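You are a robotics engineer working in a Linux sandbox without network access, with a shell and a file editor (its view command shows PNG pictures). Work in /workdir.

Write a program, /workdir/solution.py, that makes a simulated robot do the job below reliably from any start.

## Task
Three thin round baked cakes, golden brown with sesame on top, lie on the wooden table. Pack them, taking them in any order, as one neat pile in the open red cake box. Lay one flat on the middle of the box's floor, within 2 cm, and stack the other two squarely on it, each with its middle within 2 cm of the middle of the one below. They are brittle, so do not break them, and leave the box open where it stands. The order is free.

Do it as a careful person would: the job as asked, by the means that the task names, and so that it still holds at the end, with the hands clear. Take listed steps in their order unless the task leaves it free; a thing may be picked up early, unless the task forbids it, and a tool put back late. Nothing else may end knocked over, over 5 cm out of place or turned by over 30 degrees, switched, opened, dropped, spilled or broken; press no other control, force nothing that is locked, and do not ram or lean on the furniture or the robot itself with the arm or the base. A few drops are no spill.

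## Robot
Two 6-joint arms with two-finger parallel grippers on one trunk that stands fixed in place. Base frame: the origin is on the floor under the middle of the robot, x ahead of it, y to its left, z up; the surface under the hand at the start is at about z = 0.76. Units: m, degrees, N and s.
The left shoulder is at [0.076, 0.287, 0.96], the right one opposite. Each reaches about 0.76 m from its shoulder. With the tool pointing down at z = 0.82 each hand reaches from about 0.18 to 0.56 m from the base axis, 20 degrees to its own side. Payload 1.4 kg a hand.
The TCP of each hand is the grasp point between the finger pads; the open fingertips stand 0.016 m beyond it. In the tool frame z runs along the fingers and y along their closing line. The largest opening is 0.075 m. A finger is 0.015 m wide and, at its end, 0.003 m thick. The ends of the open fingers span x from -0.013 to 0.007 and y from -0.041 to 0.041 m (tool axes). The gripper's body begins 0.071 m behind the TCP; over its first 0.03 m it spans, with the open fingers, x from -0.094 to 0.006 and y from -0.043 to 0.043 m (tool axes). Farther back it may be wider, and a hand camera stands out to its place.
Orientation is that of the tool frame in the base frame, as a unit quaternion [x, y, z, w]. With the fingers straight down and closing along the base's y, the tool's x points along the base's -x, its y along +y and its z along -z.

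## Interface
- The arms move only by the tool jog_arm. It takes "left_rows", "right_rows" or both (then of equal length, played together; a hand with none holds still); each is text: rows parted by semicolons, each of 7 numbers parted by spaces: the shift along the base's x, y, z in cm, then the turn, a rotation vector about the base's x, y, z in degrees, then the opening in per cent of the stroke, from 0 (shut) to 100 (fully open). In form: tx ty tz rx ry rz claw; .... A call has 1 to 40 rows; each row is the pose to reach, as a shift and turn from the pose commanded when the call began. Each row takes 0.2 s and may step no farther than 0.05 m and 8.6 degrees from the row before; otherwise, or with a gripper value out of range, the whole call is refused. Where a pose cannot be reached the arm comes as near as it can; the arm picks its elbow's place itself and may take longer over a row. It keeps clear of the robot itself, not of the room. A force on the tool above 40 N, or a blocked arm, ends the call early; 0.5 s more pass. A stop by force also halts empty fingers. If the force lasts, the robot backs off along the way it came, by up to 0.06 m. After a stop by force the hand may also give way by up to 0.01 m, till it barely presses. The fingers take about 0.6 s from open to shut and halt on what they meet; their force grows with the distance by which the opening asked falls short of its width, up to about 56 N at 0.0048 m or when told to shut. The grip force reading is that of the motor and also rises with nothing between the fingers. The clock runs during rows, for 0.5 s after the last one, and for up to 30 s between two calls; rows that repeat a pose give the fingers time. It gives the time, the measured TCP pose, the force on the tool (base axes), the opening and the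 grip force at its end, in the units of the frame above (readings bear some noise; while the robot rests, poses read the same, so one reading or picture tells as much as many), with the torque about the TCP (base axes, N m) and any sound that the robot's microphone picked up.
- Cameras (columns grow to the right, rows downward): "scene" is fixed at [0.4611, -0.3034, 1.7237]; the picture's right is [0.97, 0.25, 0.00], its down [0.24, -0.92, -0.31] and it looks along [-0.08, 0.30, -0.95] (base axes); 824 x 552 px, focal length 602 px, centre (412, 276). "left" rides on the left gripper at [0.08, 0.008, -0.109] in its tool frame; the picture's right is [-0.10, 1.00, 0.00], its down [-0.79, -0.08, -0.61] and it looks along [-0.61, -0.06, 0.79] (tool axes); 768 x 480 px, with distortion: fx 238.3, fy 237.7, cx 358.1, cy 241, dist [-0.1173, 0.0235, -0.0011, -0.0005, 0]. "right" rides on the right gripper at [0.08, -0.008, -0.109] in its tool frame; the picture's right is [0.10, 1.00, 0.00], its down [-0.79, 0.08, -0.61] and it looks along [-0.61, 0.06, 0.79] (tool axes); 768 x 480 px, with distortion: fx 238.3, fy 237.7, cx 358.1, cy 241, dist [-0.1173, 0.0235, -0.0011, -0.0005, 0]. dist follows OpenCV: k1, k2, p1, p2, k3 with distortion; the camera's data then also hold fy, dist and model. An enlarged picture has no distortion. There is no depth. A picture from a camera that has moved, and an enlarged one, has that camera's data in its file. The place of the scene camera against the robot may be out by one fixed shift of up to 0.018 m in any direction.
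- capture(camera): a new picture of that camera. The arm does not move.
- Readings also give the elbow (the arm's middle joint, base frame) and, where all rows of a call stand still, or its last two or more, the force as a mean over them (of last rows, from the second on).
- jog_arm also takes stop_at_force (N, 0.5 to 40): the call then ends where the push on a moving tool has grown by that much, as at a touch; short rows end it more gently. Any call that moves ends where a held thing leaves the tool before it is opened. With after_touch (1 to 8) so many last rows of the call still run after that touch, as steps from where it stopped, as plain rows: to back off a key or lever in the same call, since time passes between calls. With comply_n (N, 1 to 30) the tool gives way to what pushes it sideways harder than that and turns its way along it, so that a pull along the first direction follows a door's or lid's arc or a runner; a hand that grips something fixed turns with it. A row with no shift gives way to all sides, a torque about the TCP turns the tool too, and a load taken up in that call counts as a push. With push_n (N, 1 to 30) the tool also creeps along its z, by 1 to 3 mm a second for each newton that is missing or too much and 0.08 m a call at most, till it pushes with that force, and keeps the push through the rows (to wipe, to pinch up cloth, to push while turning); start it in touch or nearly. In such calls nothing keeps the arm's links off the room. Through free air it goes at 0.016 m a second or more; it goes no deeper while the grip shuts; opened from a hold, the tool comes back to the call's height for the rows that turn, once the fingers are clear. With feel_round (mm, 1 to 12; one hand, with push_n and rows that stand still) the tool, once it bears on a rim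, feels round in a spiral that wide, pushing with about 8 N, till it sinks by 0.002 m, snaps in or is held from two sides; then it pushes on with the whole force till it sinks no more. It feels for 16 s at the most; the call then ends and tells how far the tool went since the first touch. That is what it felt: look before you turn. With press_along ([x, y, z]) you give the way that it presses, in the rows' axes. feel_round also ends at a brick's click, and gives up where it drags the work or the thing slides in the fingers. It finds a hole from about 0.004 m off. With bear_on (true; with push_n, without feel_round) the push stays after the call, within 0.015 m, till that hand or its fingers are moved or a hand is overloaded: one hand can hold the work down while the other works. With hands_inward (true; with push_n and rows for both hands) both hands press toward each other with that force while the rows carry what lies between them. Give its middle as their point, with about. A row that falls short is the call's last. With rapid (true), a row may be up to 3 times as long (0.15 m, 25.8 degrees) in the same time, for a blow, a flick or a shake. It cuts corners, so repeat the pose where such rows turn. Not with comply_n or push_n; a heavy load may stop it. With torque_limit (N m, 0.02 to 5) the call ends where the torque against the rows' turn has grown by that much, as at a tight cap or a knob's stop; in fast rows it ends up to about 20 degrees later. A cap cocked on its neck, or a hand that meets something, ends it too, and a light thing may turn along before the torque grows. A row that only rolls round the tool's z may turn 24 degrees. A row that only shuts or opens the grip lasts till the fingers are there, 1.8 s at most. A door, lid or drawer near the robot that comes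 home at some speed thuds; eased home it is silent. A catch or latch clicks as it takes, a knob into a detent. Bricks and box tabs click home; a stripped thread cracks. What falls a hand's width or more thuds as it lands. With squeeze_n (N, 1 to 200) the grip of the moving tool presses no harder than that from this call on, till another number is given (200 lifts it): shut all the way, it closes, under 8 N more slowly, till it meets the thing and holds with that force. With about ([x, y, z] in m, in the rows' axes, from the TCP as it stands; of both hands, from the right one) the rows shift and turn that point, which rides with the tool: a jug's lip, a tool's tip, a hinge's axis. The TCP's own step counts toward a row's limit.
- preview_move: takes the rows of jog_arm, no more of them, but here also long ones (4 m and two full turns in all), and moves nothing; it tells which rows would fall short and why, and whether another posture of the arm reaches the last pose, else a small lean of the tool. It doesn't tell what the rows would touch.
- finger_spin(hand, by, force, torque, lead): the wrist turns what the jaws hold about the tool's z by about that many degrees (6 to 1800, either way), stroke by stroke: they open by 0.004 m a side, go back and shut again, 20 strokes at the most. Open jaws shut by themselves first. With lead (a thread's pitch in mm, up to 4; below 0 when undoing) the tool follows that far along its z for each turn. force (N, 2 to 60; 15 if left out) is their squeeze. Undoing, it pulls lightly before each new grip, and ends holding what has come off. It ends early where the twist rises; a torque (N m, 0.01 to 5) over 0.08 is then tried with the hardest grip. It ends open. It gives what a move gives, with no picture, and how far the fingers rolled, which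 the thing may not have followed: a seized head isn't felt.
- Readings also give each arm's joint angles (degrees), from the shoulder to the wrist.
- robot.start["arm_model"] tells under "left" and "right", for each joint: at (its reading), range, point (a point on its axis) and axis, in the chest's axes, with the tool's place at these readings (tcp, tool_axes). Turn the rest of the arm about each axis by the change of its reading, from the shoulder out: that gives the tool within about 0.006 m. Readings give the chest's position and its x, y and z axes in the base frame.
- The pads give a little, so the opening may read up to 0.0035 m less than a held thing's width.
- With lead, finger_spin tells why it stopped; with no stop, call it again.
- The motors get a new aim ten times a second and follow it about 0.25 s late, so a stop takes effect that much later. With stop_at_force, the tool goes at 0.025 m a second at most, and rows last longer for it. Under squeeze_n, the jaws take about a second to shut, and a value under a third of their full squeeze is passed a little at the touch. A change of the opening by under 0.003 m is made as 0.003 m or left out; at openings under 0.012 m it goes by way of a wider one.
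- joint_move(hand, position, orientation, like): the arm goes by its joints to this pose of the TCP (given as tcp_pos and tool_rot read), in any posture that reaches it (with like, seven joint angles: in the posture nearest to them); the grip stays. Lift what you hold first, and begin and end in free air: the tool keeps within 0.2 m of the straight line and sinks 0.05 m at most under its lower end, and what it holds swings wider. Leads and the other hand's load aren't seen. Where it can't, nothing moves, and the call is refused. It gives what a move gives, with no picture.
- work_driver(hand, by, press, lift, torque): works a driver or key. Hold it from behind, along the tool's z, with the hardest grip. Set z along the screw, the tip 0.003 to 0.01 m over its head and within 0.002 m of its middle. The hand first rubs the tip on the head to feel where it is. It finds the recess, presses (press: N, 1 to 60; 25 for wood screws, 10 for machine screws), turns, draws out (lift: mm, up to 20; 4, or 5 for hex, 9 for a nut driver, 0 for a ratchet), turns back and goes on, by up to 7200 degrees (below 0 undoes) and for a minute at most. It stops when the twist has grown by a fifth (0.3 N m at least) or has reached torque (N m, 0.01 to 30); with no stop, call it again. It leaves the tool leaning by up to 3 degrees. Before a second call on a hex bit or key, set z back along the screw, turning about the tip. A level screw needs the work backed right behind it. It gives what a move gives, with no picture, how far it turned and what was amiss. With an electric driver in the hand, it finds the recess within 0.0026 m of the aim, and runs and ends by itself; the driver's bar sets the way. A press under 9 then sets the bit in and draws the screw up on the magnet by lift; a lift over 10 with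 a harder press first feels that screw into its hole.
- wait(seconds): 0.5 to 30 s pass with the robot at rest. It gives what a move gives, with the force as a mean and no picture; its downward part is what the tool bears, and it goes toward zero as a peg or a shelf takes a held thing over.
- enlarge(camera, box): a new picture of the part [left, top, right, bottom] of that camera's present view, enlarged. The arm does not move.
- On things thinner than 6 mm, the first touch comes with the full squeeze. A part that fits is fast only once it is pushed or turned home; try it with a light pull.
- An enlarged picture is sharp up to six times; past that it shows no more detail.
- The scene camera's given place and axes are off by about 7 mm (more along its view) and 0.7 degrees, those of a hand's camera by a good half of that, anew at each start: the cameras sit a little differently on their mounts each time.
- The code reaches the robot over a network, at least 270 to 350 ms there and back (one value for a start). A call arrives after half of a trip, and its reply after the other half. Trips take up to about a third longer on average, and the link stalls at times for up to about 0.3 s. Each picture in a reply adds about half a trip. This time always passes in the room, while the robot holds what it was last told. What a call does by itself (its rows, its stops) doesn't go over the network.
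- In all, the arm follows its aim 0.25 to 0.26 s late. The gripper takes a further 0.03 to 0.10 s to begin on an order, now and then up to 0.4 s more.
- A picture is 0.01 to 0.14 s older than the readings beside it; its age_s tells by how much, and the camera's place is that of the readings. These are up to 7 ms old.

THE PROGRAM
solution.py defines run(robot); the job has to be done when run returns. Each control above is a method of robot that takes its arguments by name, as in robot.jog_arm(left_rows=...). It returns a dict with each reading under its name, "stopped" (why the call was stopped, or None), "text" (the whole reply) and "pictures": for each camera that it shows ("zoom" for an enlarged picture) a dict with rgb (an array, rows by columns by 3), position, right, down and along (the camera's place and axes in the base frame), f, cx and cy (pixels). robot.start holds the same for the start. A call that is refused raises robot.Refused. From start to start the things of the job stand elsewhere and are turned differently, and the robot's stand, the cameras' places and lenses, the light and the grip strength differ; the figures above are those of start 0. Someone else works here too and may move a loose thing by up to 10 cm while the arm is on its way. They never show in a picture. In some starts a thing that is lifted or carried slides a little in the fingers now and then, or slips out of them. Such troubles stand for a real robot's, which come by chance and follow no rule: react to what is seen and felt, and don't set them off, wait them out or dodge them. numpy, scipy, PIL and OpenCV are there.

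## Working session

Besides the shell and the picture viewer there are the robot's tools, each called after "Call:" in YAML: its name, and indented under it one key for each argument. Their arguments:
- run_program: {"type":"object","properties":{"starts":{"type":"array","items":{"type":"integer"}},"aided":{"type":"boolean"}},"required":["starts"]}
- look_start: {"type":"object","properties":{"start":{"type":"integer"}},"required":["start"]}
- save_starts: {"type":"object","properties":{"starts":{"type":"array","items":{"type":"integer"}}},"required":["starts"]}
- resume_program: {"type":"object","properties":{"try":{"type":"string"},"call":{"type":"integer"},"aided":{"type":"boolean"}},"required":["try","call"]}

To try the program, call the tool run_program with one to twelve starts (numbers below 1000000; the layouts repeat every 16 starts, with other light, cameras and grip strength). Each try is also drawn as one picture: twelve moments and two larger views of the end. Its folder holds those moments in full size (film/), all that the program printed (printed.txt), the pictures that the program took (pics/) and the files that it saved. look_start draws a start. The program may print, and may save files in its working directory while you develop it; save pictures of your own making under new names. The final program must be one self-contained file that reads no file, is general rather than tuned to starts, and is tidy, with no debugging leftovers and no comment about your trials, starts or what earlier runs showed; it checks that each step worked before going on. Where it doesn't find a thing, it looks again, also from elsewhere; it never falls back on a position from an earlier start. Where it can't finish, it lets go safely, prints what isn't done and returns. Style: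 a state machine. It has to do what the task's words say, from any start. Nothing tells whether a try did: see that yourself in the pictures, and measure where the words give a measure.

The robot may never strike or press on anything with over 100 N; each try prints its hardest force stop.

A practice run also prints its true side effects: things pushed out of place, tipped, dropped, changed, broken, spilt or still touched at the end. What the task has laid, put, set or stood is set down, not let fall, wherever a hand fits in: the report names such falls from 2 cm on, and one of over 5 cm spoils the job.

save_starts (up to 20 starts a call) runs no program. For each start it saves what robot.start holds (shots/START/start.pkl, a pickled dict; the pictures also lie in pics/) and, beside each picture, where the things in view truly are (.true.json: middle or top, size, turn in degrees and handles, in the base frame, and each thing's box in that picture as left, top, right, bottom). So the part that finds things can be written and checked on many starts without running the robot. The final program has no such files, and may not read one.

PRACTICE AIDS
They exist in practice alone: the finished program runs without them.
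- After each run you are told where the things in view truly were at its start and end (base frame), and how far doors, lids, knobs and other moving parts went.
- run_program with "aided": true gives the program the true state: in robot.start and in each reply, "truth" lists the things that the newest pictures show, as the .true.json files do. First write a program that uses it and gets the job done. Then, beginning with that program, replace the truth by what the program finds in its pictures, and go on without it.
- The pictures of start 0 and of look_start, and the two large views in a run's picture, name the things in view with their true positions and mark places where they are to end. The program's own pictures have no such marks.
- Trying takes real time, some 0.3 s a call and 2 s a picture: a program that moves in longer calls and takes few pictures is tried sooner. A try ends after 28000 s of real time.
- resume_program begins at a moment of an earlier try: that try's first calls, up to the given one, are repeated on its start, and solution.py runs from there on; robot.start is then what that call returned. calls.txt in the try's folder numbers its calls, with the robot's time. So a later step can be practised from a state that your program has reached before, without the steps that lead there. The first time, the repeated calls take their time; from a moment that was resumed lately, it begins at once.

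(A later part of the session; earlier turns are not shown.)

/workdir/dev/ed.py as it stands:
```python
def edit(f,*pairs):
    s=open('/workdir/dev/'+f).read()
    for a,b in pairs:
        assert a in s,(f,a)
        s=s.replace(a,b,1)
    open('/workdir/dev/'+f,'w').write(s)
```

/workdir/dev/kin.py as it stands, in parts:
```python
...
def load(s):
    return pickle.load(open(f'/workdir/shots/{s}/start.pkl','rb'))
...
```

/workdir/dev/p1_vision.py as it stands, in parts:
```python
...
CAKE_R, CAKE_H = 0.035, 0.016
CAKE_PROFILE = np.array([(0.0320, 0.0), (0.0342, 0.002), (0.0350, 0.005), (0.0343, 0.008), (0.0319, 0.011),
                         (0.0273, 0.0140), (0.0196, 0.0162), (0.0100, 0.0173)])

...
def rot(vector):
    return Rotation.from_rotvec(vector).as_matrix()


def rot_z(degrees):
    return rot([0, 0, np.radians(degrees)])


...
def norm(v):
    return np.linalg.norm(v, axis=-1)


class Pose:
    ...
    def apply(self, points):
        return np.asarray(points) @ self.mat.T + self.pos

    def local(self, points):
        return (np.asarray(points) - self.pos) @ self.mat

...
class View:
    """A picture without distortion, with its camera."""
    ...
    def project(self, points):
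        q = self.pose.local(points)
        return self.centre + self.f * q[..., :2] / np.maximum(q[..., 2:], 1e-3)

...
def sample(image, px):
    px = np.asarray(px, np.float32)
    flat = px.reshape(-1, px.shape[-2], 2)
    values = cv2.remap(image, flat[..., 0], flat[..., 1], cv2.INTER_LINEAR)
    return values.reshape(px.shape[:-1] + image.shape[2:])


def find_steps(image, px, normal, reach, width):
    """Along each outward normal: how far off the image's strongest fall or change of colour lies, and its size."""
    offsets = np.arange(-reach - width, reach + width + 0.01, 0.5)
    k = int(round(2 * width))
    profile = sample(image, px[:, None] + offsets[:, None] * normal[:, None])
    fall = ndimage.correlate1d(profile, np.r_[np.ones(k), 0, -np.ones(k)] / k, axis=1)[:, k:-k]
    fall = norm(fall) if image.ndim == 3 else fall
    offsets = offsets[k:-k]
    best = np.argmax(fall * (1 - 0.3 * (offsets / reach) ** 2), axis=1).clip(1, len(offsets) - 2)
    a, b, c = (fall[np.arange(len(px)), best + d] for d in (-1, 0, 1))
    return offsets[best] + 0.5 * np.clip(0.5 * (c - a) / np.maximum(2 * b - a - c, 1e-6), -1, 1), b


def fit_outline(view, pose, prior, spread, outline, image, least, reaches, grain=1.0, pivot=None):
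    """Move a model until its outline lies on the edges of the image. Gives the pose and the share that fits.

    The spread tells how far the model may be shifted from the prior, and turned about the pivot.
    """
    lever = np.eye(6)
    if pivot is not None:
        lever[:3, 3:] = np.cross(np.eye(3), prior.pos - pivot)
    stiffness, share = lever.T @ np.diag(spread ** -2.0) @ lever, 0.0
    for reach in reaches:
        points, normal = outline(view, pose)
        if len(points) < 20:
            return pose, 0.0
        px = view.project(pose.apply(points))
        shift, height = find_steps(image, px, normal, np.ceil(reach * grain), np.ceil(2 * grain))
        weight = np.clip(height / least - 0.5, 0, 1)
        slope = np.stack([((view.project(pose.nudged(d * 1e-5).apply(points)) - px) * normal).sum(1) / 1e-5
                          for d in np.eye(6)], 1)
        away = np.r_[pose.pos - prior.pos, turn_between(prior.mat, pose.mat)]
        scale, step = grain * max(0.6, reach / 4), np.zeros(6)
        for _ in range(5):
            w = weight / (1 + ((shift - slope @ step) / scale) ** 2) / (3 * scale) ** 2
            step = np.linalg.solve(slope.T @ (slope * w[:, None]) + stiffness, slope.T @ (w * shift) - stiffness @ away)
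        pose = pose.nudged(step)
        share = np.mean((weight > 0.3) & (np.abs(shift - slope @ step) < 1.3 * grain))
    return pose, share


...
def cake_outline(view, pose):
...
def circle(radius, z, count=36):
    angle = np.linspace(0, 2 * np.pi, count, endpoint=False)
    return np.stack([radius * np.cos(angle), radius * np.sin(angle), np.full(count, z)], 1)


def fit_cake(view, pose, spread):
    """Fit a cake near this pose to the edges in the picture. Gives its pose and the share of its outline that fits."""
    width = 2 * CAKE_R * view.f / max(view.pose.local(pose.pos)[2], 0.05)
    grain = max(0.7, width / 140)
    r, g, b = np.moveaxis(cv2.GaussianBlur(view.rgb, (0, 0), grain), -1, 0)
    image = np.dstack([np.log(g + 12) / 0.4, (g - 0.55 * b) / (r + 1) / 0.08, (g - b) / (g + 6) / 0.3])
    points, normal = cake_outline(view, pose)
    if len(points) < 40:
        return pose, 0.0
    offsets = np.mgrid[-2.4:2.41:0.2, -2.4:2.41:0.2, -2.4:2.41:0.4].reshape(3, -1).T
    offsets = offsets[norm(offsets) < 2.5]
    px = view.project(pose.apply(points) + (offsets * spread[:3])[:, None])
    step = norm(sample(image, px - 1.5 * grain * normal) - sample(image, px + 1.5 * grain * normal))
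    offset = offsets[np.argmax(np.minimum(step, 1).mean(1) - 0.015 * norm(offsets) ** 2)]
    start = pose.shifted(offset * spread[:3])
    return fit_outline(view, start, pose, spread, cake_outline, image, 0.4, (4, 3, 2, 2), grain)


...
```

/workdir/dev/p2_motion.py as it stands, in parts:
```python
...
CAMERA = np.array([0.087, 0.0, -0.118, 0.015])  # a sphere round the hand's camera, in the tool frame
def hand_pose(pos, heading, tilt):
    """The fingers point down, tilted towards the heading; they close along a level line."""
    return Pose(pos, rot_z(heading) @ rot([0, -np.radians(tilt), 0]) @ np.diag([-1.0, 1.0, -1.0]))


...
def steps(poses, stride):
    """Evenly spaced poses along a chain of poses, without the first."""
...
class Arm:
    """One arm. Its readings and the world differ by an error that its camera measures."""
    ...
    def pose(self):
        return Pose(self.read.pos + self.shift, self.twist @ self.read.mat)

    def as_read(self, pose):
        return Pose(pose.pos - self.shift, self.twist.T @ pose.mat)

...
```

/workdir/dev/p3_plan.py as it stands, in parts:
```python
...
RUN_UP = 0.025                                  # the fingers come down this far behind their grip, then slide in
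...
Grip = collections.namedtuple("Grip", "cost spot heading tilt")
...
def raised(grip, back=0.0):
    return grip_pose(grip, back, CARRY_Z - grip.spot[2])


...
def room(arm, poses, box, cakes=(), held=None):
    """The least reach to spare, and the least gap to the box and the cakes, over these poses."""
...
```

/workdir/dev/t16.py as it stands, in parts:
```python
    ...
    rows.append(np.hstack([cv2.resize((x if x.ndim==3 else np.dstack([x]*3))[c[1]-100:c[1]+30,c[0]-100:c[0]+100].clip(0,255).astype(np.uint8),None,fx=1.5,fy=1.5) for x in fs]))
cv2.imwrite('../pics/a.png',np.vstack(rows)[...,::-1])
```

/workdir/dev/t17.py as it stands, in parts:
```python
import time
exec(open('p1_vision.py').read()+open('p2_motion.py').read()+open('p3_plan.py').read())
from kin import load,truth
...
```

View /workdir/pics/a.png

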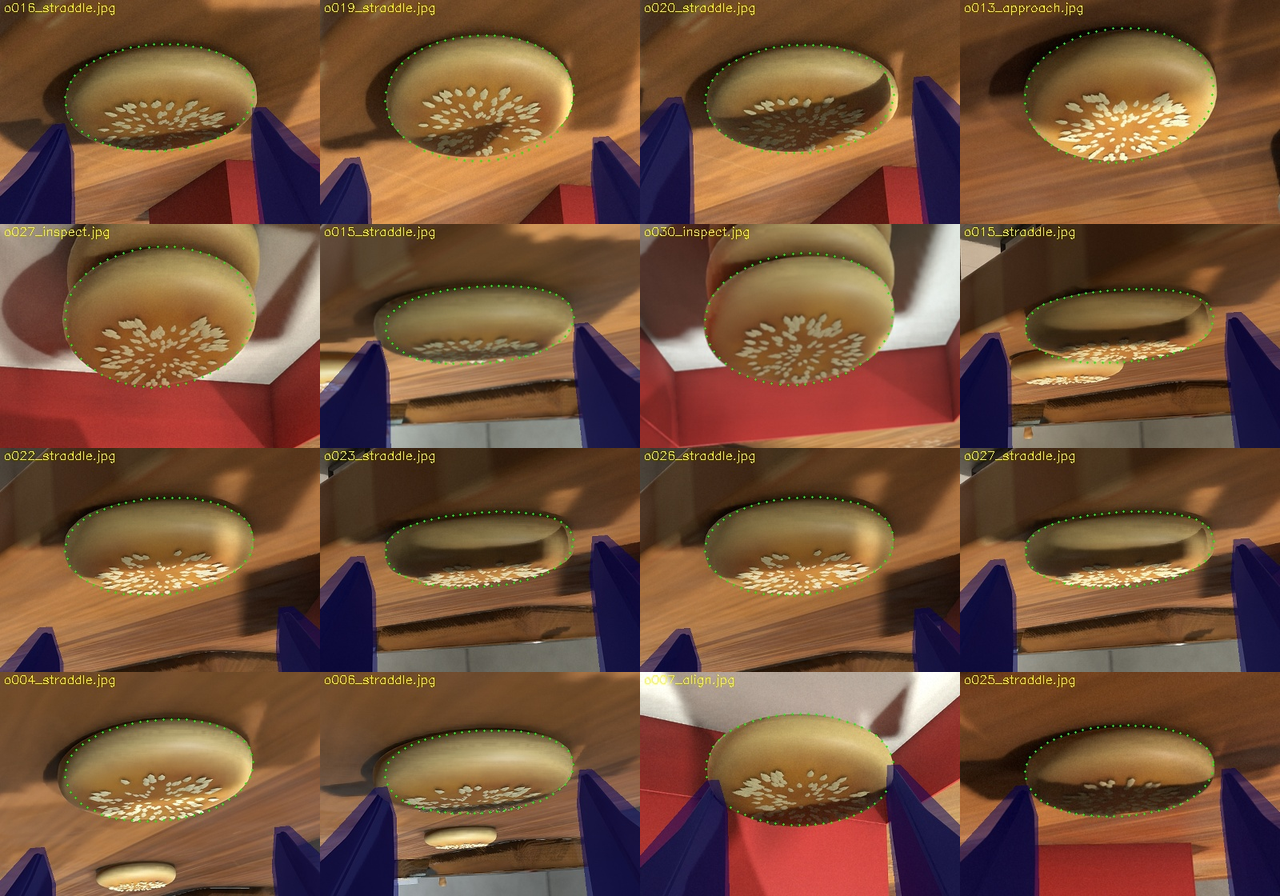

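```bash
cd /workdir/dev; cat > ds.py <<'E'
import p1_vision as V
from p1_vision import *
import pickle,glob
def loadc(f):
    d=pickle.load(open(f,'rb')); m=d['cam'][1]
    v=View(dict(rgb=cv2.imdecode(d['rgb'],1),position=d['cam'][0],right=m[:,0],down=m[:,1],along=m[:,2],f=d['f'],cx=d['centre'][0]+.5,cy=d['centre'][1]+.5))
    v.hidden=cv2.imdecode(d['hidden'],0); return d,v
def set_profile(p):
    V.CAKE_MESH=np.array([(r*np.cos(a),r*np.sin(a),z) for r,z in p for a in np.linspace(0,2*np.pi,72,endpoint=False)])
E
cat > t18.py <<'E'
from ds import *
np.set_printoptions(precision=2,suppress=True,linewidth=200)
fs=sorted(glob.glob('../runs/013_*/c*.pkl')); print(len(fs))
fs=fs[::2]
phis=np.radians(np.arange(-90,91,15)); prof=V.CAKE_PROFILE.copy()
dirs=np.stack([np.cos(phis),np.sin(phis)],1)
for it in range(4):
    set_profile(prof); R=[]; Z=[]; S=[]
    for f in fs:
        d,v=loadc(f); p,sh=fit_cake(v,Pose(*d['fit'][:2]),np.array([.003,.003,.003,1e-3,1e-3,1e-3]) if d['state']!='align' else d['spread'])
        depth=v.pose.local(p.pos)[2]; grain=2*CAKE_R*v.f/depth/140
        r,g,b=np.moveaxis(cv2.GaussianBlur(v.rgb,(0,0),grain*0.7),-1,0)
        im=np.dstack([np.log(g+12)/0.4,(g-0.55*b)/(r+1)/0.08,(g-b)/(g+6)/0.3])
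        pts,n=cake_outline(v,p); w=p.apply(pts); px=v.project(w)
        off,h=find_steps(im,px,n,np.ceil(4*grain),np.ceil(1.5*grain))
        ray=w-v.pose.pos; dist=v.pose.local(w)[:,2]; ray/=norm(ray)[:,None]
        t=(n[:,::-1]*(1,-1))@v.pose.mat[:,:2].T; N=np.cross(ray,t); N/=norm(N)[:,None]; N*=np.sign(np.sum(N*(n@v.pose.mat[:,:2].T),1))[:,None]
        k=h>0.5; R.append(np.c_[np.arcsin((N@p.mat)[:,2]),off*dist/v.f][k]); S.append(sh)
        if d['state']=='approach': Z.append(p.pos[2]-0.76)
    R=np.vstack(R); dh=np.array([np.median(R[np.abs(R[:,0]-a)<0.14,1]) if (np.abs(R[:,0]-a)<0.14).sum()>30 else np.nan for a in phis])
    print('share',np.percentile(S,[0,10,50]),'z',1000*np.mean(Z),1000*np.std(Z),'\n dh',1000*dh,'\n sd',np.array([1000*np.std(R[np.abs(R[:,0]-a)<0.14,1]) for a in phis]))
    ok=np.isfinite(dh); dh=np.interp(phis,phis[ok],dh[ok])
    h=(prof@dirs.T).max(0)+1.3*dh
    new=np.array([np.linalg.solve(dirs[i:i+2],h[i:i+2]) for i in range(len(phis)-1)])
    prof=new; print(np.round(prof*1000,1).tolist())
E
python3 t18.py 2>&1 | grep -v -i -e warn -e ret -e arr
```

```text
143
share [0.52 0.66 0.8 ] z 3.559562909692385 3.7595057922334125 
 dh [  nan -0.1  -0.07  0.05  0.11  0.1  -0.16  0.08  0.19  0.2  -0.15 -0.45 -0.41] 
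 sd [ nan 0.59 0.48 0.43 0.43 0.52 0.57 0.6  0.67 0.69 0.72 0.77 0.83]
[[32.0, 0.1], [32.1, 0.1], [33.0, 0.7], [34.5, 2.2], [34.3, 1.9], [34.8, 3.7], [34.8, 6.6], [34.3, 8.6], [33.6, 9.6], [32.5, 10.8], [28.1, 13.3], [15.2, 16.8]]
share [0.59 0.7  0.83] z 3.172953854212021 3.737511146612494 
 dh [  nan -0.05  0.    0.03  0.08  0.07  0.07  0.06  0.03 -0.   -0.1  -0.23 -0.54] 
 sd [ nan 0.59 0.47 0.47 0.47 0.54 0.5  0.55 0.62 0.66 0.69 0.77 0.81]
[[32.0, 0.2], [32.3, 0.3], [33.3, 0.9], [34.5, 2.1], [34.5, 2.1], [34.9, 3.4], [34.9, 6.5], [34.4, 8.4], [33.8, 9.5], [32.8, 10.4], [28.6, 12.9], [16.7, 16.1]]
share [0.61 0.7  0.84] z 3.0376658672953534 3.6577061569747724 
 dh [  nan -0.02  0.04  0.05  0.07  0.03  0.04  0.01 -0.   -0.04 -0.07 -0.14 -0.35] 
 sd [ nan 0.58 0.45 0.43 0.46 0.57 0.53 0.58 0.66 0.66 0.7  0.81 0.92]
[[32.0, 0.2], [32.6, 0.4], [33.4, 0.9], [34.7, 2.1], [34.5, 1.9], [34.9, 3.4], [34.9, 6.4], [34.4, 8.4], [33.9, 9.3], [32.9, 10.3], [28.8, 12.6], [17.7, 15.6]]
share [0.62 0.7  0.85] z 3.034609188685739 3.624372103027782 
 dh [  nan  0.02  0.06  0.04  0.06  0.    0.04  0.   -0.02 -0.05 -0.06 -0.08 -0.26] 
 sd [ nan 0.58 0.43 0.42 0.45 0.55 0.52 0.58 0.66 0.66 0.7  0.81 0.93]
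[[32.0, 0.2], [32.8, 0.4], [33.6, 0.9], [34.6, 1.9], [34.6, 1.8], [35.0, 3.3], [35.0, 6.2], [34.4, 8.3], [33.9, 9.2], [32.9, 10.2], [28.9, 12.5], [18.5, 15.3]]
```

```bash
cd /workdir/dev; cat > t19.py <<'E'
from ds import *
import sys
ims=[]
for f in sys.argv[1:]:
    d,v=loadc('../runs/'+f+'.pkl'); p,sh=fit_cake(v,Pose(*d['prior']),d['spread'])
    pts,n=cake_outline(v,p); px=v.project(p.apply(pts)); im=(255*(v.rgb/255)**0.6).astype(np.uint8)
    for u in px[::2]: cv2.circle(im,tuple(np.round(u).astype(int).tolist()),1,(0,255,0),-1)
    c=v.project(p.pos+(0,0,.008)).astype(int); im=np.pad(im,((300,300),(300,300),(0,0)))[c[1]+300-130:c[1]+300+130,c[0]+300-220:c[0]+300+220].copy()
    cv2.putText(im,'%s %.2f'%(f[4:],sh),(4,14),0,0.5,(255,255,0)); ims.append(im)
while len(ims)%3: ims.append(ims[0]*0)
cv2.imwrite('../pics/a.png',np.vstack([np.hstack(ims[i:i+3]) for i in range(0,len(ims),3)])[...,::-1])
E
python3 t19.py 013_start14/c023 013_start14/c022 013_start6/c015 013_start1/c006 013_start0/c016 013_start4/c013; cd ../runs; for r in 013_start*; do echo $r $(grep approach.jpg $r/log.txt | sed 's/.*moved \[ *[-0-9.]* *[-0-9.]* *\([-0-9.]*\).*/\1/'); done
```

```text
013_start0 8. 6.6 7.3 0.1 -2.3
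013_start1 -1.2
013_start14 5.7 1.2 2.3 2.3
013_start3 1.6 1.4 9.
013_start4 0.9 4.5 -1.7 3.8 -3.5
013_start5 4.6 4.8 3.3
013_start6 1. 0.7 -3.8
013_start7 1.2 -0.2 0.8
```

View /workdir/pics/a.png

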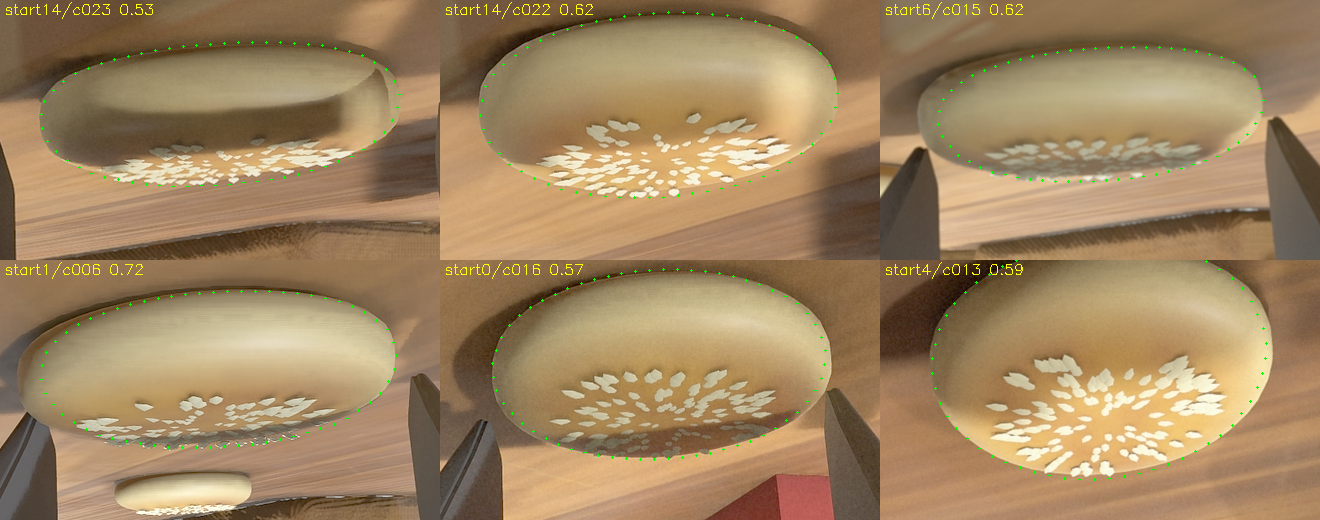

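```bash
cd /workdir/dev; cat > t20.py <<'E'
from ds import *
np.set_printoptions(precision=2,suppress=True,linewidth=200)
fs=sorted(glob.glob('../runs/013_*/c*.pkl'))
out=[];F=[]
for f in fs:
    d,v=loadc(f); p,sh=fit_cake(v,Pose(*d['prior']),d['spread'])
    out.append((f,d['state'],p.pos,sh,v.pose.pos,d['prior'][0]))
    if len(out)%3==0: F.append(fit_cake(v,Pose(d['prior'][0]+v.pose.mat[:,0]*0.035),d['spread'])[1])
for st in ('approach','straddle','align','inspect'):
    print(st,np.percentile([o[3] for o in out if o[1]==st],[0,10,50]),'dz',1000*np.mean([(o[2]-o[5])[2] for o in out if o[1]==st]).round(4))
print('false',np.percentile(F,[50,90,100]))
D=[]
for a,b in zip(out,out[1:]):
    if b[1]=='straddle' and a[1] in('straddle','approach') and norm(a[2]-b[2])<0.02:
        h=(b[2]-b[4])*(1,1,0); h/=norm(h); e=b[2]-a[2]; D.append((e@h,np.cross(h,e)[2]))
print('steps along/aside',1000*np.mean(D,0),1000*np.std(D,0),1000*np.abs(D).max(0))
print([(o[0][12:-4],round(float(o[3]),2)) for o in sorted(out,key=lambda o:o[3])[:6]])
E
python3 t20.py; python3 - <<'E'
from ed import edit
edit('p1_vision.py',
('''    profile = sample(image, px[:, None] + offsets[:, None] * normal[:, None])
''','''    lines = px[:, None] + offsets[:, None] * normal[:, None]
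    along = width * normal[:, None, ::-1] * (1, -1)
    profile = np.mean([sample(image, lines + aside * along) for aside in (-1, -0.5, 0, 0.5, 1)], axis=0)
'''),
('np.ceil(reach * grain), np.ceil(2 * grain))','np.ceil(reach * grain), max(2, np.ceil(0.5 * grain)))'),
('''    width = 2 * CAKE_R * view.f / max(view.pose.local(pose.pos)[2], 0.05)
    grain = max(0.7, width / 140)
    r, g, b = np.moveaxis(cv2.GaussianBlur(view.rgb, (0, 0), grain), -1, 0)
    image = np.dstack([np.log(g + 12) / 0.4, (g - 0.55 * b) / (r + 1) / 0.08, (g - b) / (g + 6) / 0.3])
''','''    grain = max(0.7, 0.001 * view.f / max(view.pose.local(pose.pos)[2], 0.05))
    r, g, b = np.moveaxis(cv2.GaussianBlur(view.rgb, (0, 0), max(0.7, grain / 3)), -1, 0)
    image = np.dstack([np.log(g + 12) / 0.5, (g - 0.55 * b) / (r + 4) / 0.07, (g - b) / (g + 6) / 0.3])
'''),
('''    step = norm(sample(image, px - 1.5 * grain * normal) - sample(image, px + 1.5 * grain * normal))
''','''    across = max(1.0, grain) * normal
    step = norm(sample(image, px - across) - sample(image, px + across))
'''),
('''CAKE_PROFILE = np.array([(0.0320, 0.0), (0.0342, 0.002), (0.0350, 0.005), (0.0343, 0.008), (0.0319, 0.011),
                         (0.0273, 0.0140), (0.0196, 0.0162), (0.0100, 0.0173)])''','''CAKE_PROFILE = np.array([(0.0315, 0.0003), (0.0344, 0.002), (0.0355, 0.005), (0.0349, 0.008), (0.0330, 0.0104),
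                         (0.0285, 0.0129), (0.0190, 0.0155), (0.0100, 0.0165)])'''))
E
python3 t20.py;  python3 t19.py 013_start14/c023 013_start14/c022 013_start6/c015 013_start1/c006 013_start0/c016 013_start4/c013
```

```text
approach [0.59 0.71 0.78] dz 2.2
straddle [0.53 0.65 0.79] dz -0.5
align [0.83 0.87 0.92] dz -1.9
inspect [0.53 0.69 0.79] dz 1.4
false [0.21 0.3  0.36]
steps along/aside [0.59 0.01] [2.33 1.  ] [7.98 2.77]
[('start4/c027', 0.53), ('start14/c023', 0.53), ('start14/c027', 0.53), ('start0/c016', 0.57), ('start4/c013', 0.59), ('start14/c026', 0.6)]
approach [0.86 0.9  0.97] dz 1.3
straddle [0.78 0.86 0.93] dz -0.4
align [0.84 0.92 0.97] dz -1.8
inspect [0.88 0.91 0.95] dz 0.7
false [0.24 0.34 0.42]
steps along/aside [0.12 0.01] [2.31 1.07] [8.73 2.9 ]
[('start6/c025', 0.78), ('start0/c035', 0.82), ('start4/c031', 0.83), ('start4/c005', 0.84), ('start3/c016', 0.84), ('start1/c006', 0.85)]
```

View /workdir/pics/a.png

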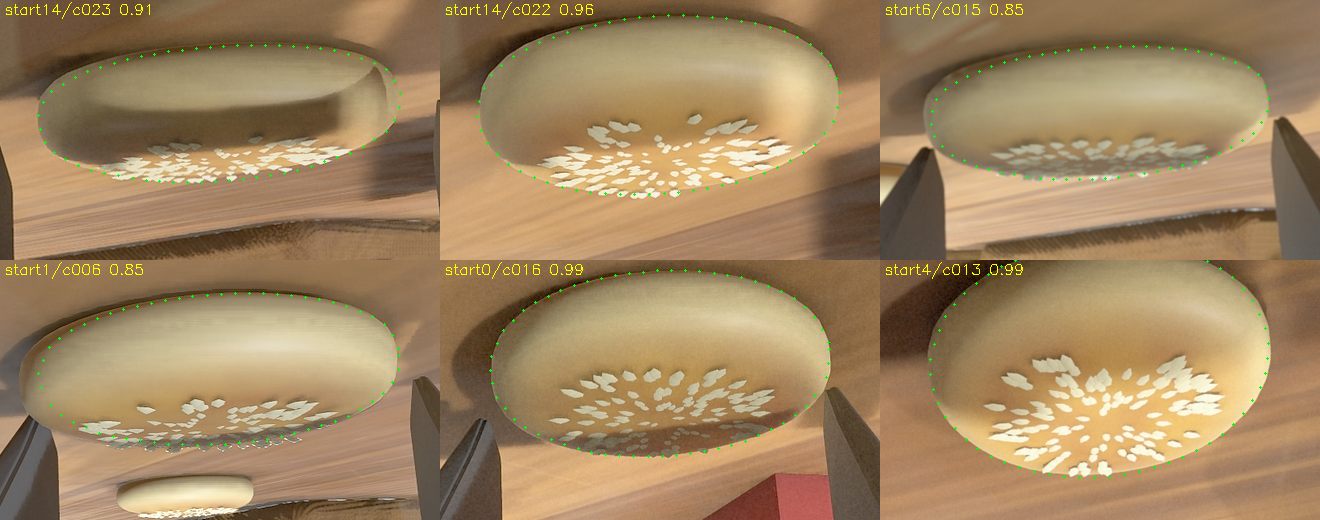

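```bash
cd /workdir/dev; cat > t21.py <<'E'
exec(open('p1_vision.py').read()+open('p2_motion.py').read()+open('p3_plan.py').read())
from kin import load,truth
np.set_printoptions(precision=3,suppress=True)
class R: pass
r=R(); r.start=load(1); a=Arm(r,'left'); a.shift=np.array([29,-3.5,-12.4])/1000; a.twist=rot(np.radians([4.2,.4,-1]))
box=Pose([.6452,-.0586,.76],rot_z(148)); g=Grip(0,np.array([.346,-.0369,.76]),-52,45)
home=hand_pose([0.27,0.52,1.0],40,15)
for p in steps([home,raised(g,RUN_UP)],0.04):
    rd=a.as_read(p); print(p.pos,room(a,[p],box),rd.apply(CAMERA[:3]))
E
python3 t21.py | sed 's/np.float64//g' | cut -c1-120
```

```text
[0.274 0.482 0.99 ] ((0.03150394969328254), (0.5206720368071308)) [0.146 0.427 1.094]
[0.278 0.444 0.98 ] ((0.037383264602809184), (0.48738704892958423)) [0.14  0.401 1.079]
[0.282 0.406 0.97 ] ((0.04313797930408519), (0.45583203835916164)) [0.136 0.375 1.063]
[0.287 0.367 0.96 ] ((0.049433290816619714), (0.42644120090177384)) [0.133 0.35  1.047]
[0.291 0.329 0.949] ((0.05689251553743538), (0.3995489988161106)) [0.132 0.326 1.031]
[0.295 0.291 0.939] ((0.06596897841899728), (0.37551621763285886)) [0.133 0.303 1.014]
[0.299 0.253 0.929] ((0.07588801403124645), (0.3485507778431623)) [0.136 0.279 0.997]
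[0.303 0.215 0.919] ((0.05909778198509197), (0.316037220757581)) [0.141 0.256 0.981]
[0.307 0.177 0.909] ((0.0423907648498002), (0.2862417939334714)) [0.148 0.232 0.964]
[0.311 0.139 0.899] ((0.025860578479592444), (0.2602438946312138)) [0.156 0.208 0.947]
[0.316 0.101 0.889] ((0.009598324036641404), (0.2386650932478166)) [0.167 0.183 0.931]
[0.32  0.062 0.879] ((0.0036274980467636553), (0.22212102875858367)) [0.179 0.158 0.915]
[0.324 0.024 0.868] ((0.01800685129671542), (0.19226270481986377)) [0.192 0.131 0.899]
[ 0.328 -0.014  0.858] ((0.033782046498631035), (0.16025441945064428)) [0.208 0.104 0.884]
```

```bash
cd /workdir/runs; grep -h align.jpg 013_start*/log.txt | sed 's/.*moved//; s/ses.*//' | tr '\n' ';' | tr -s ' '; echo; awk '/== align/{n++} n==2' 013_start0/log.txt | head -22 | cut -c1-200; awk '/== align/{n++} n==1' 013_start7/log.txt | head -22 | cut -c1-200
```

```text
 [-1.4 0.4 0.7] lean 2.3 share 0.99 ; [-3.4 2.3 -1.1] lean 1.8 share 0.96 ; [-2.6 -1.8 -5.3] lean 0.8 share 0.96 ; [ 0.8 0. -2.6] lean 2.7 share 0.96 ; [-0. 0.2 -9.3] lean 7.2 share 0.99 ; [-0.7 0.9 0. ] lean 2.7 share 0.90 ; [-1. 0.1 0.4] lean 1.6 share 0.90 ; [-4. 1.1 0.6] lean 3.1 share 0.92 ; [ 1.5 1.8 -3.1] lean 5.8 share 0.91 ; [ 0.8 -0.2 -0.4] lean 3.9 share 0.93 ; [ 0.4 0.6 -1.8] lean 2.4 share 0.92 ; [-0.1 -0.4 0.3] lean 0.7 share 0.97 ; [-2.2 -0.6 0.5] lean 2.2 share 0.98 ; [-0.3 0.5 -3.8] lean 2.3 share 0.83 ; [ 0.7 0.3 -1.4] lean 1.4 share 0.90 ; [-6.5 4.4 -2.3] lean 1.2 share 0.91 ; [-9.7 6.5 -0.1] lean 0.2 share 0.92 ; [ 0.8 0.2 -0.4] lean 3.9 share 0.84 ; [ 0.4 0.1 -1. ] lean 5.2 share 0.88 ; [-0.3 -0.1 -7.8] lean 5.6 share 0.97 ;
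== align
    cake [576.8  10.5 839.8] moved [-3.4  2.3 -1.1] lean 1.8 share 0.96 ses 0.173 0.56 o022_align.jpg
    box share 0.81 hand moves [-2.8 -2.9 -0.3] [ 0.1  0.1 -0. ] o023_box.jpg
    bearings True shift [-15.5 -16.2 -20. ] twist [ 2.1  6.8 -0.7] mount [-2.4 -2.9  5.7]
  t125.3 l n1  at [587.1   5.7 862.1] lag [-1.7 -0.7  3. ] [-0.   0.1 -0. ] F [-3.5, 1.4, -0.8] w 0.0677 6.1 true [581   3 838]/0  
    box share 0.84 hand moves [-4.4 -3.8 -0.4] [ 0.2  0.1 -0.2] o024_box.jpg
    bearings True shift [-19.9 -20.  -20.4] twist [ 2.2  7.  -0.8] mount [-2.4 -2.9  5.7]
   held [15.4  0.4 17.2]
== lower
  t128.0 l n4  at [587.2   4.8 829.1] lag [-1.1 -1.7  8.5] [ 0.1 -0.   0.2] F [-0.1, -0.3, 1.8] w 0.0677 5.6 true [588   7 806]/1  
  t130.1 l n4  at [586.8   6.7 806.5] lag [-0.9 -0.8  5.4] [0.1 0.2 0.2] F [-3.8, 1.5, 0.1] w 0.0677 5.4 true [589  10 783]/1  
  t132.1 l n4  at [588.5   5.1 801.1] lag [ 0.9 -1.5  9.9] [-0.2  0.   0.2] F [-1.4, -0.1, 1.9] w 0.0677 5.9 true [591   9 778]/0  
== release
  t133.7 l n1  at [586.8   5.5 794.7] lag [-0.8 -1.1  3.5] [-0.2  0.   0.1] F [-4.2, 1.4, -1.0] w 0.075 0.1 true [592   8 778]/0  
  t136.2 l n6  at [584.4   7.9 821.1] lag [ -3.2   1.3 -15.1] [0.7 1.4 0.2] F [0.0, 0.1, -1.9] w 0.075 0.1 true [592   8 778]/0  
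  t137.8 l n4  at [582.9  12.2 875.4] lag [  0.1   3.8 -14. ] [0.5 1.2 0.1] F [3.0, -1.1, -2.4] w 0.075 0.1 true [592   8 778]/0  
== inspect
    box share 0.85 hand moves [-1.2  0.8 -0.8] [-0.2  0.1  0.1] o025_box.jpg
    bearings True shift [-21.1 -19.2 -21.3] twist [ 2.   7.  -0.8] mount [-2.4 -2.9  5.7]
    cake [590.7   9.5 779.3] moved [6.1 1.9 2.3] lean 0.1 share 0.79 ses 0.200 0.58 o026_inspect.jpg
== survey
  t143.9 l n19  at [268.7 517.8 998.9] lag [-1.3 -2.2 -1.1] [0.4 0.2 0.1] F [-2.9, -4.0, -3.6] w 0.075 0.1   
== align
    cake [716.5  39.6 837.6] moved [ 0.8  0.2 -0.4] lean 3.9 share 0.84 ses 0.051 0.47 o007_align.jpg
    box share 0.78 hand moves [-4.1 -7.9 -6.2] [-0.3 -0.2 -0.9] o008_box.jpg
    bearings True shift [13.4 13.1 -2.6] twist [-4.4  0.5  2.5] mount [ 1.5 -4.8  0.2]
  t40.4 l n1  at [708.6  39.2 844.6] lag [-4.1 -1.3 -6.1] [ 0.7  0.8 -0.5] F [0.5, -0.9, -0.9] w 0.0676 6.0 true [718  39 828]/8  
    box share 0.78 hand moves [ 2.1  2.5 -0.1] [-0.8  0.  -0.7] o009_box.jpg
    bearings True shift [15.5 15.6 -2.7] twist [-5.3  0.6  1.8] mount [ 1.5 -4.8  0.2]
   held [ 9.5  0.3 16.1]
== lower
  t43.6 l n5  at [714.   41.5 815.3] lag [-0.8 -0.5  7.2] [-0.1  0.1 -0.5] F [0.3, 0.5, 2.1] w 0.0676 6.0 true [722  41 801]/9  
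  t45.9 l n5  at [709.5  43.1 782.6] lag [-1.7  2.2  1.8] [ 0.   0.9 -0.2] F [-6.9, 3.5, 1.8] w 0.0676 5.9 true [718  45 768]/7  
  t47.8 l n3  at [712.6  40.4 779.7] lag [0.4 2.1 6.5] [-0.4  0.2  0.1] F [0.4, 0.6, 0.9] w 0.0676 6.1 true [721  43 766]/6  
== release
  t49.5 l n1  at [712.4  40.2 779.6] lag [0.2 1.9 6.4] [-0.3  0.1  0.2] F [-6.9, 3.4, 2.2] w 0.0751 0.0 true [722  43 762]/0  
  t52.0 l n6  at [710.3  41.6 802.5] lag [ -1.9   3.3 -15.7] [0.3 1.3 0.1] F [0.7, 0.3, -1.7] w 0.0751 0.0 true [722  43 762]/0  
  t53.9 l n5  at [710.9  42.  885.4] lag [-0.3  1.4 -1.5] [-0.4 -0.3 -0. ] F [-2.8, 1.4, 1.8] w 0.0751 0.1 true [722  43 762]/0  ['left hand out of reach, approached as far as the arm can: row 5 (row 
== inspect
    box share 0.94 hand moves [ 3.6 -0.5  2.7] [-0.2 -0.6  0.4] o010_box.jpg
    bearings True shift [19.1 15.1  0. ] twist [-5.4  0.   2.1] mount [ 1.5 -4.8  0.2]
    cake [721.3  42.7 761.7] moved [0.8 3.6 0.7] lean 0.1 share 0.79 ses 0.199 0.64 o011_inspect.jpg
== survey
  t60.2 l n20  at [268.6 520.  992.3] lag [-1.4  0.  -7.7] [ 0.3 -0.1  0.2] F [-1.6, -3.1, -2.7] w 0.0751 0.1   
```

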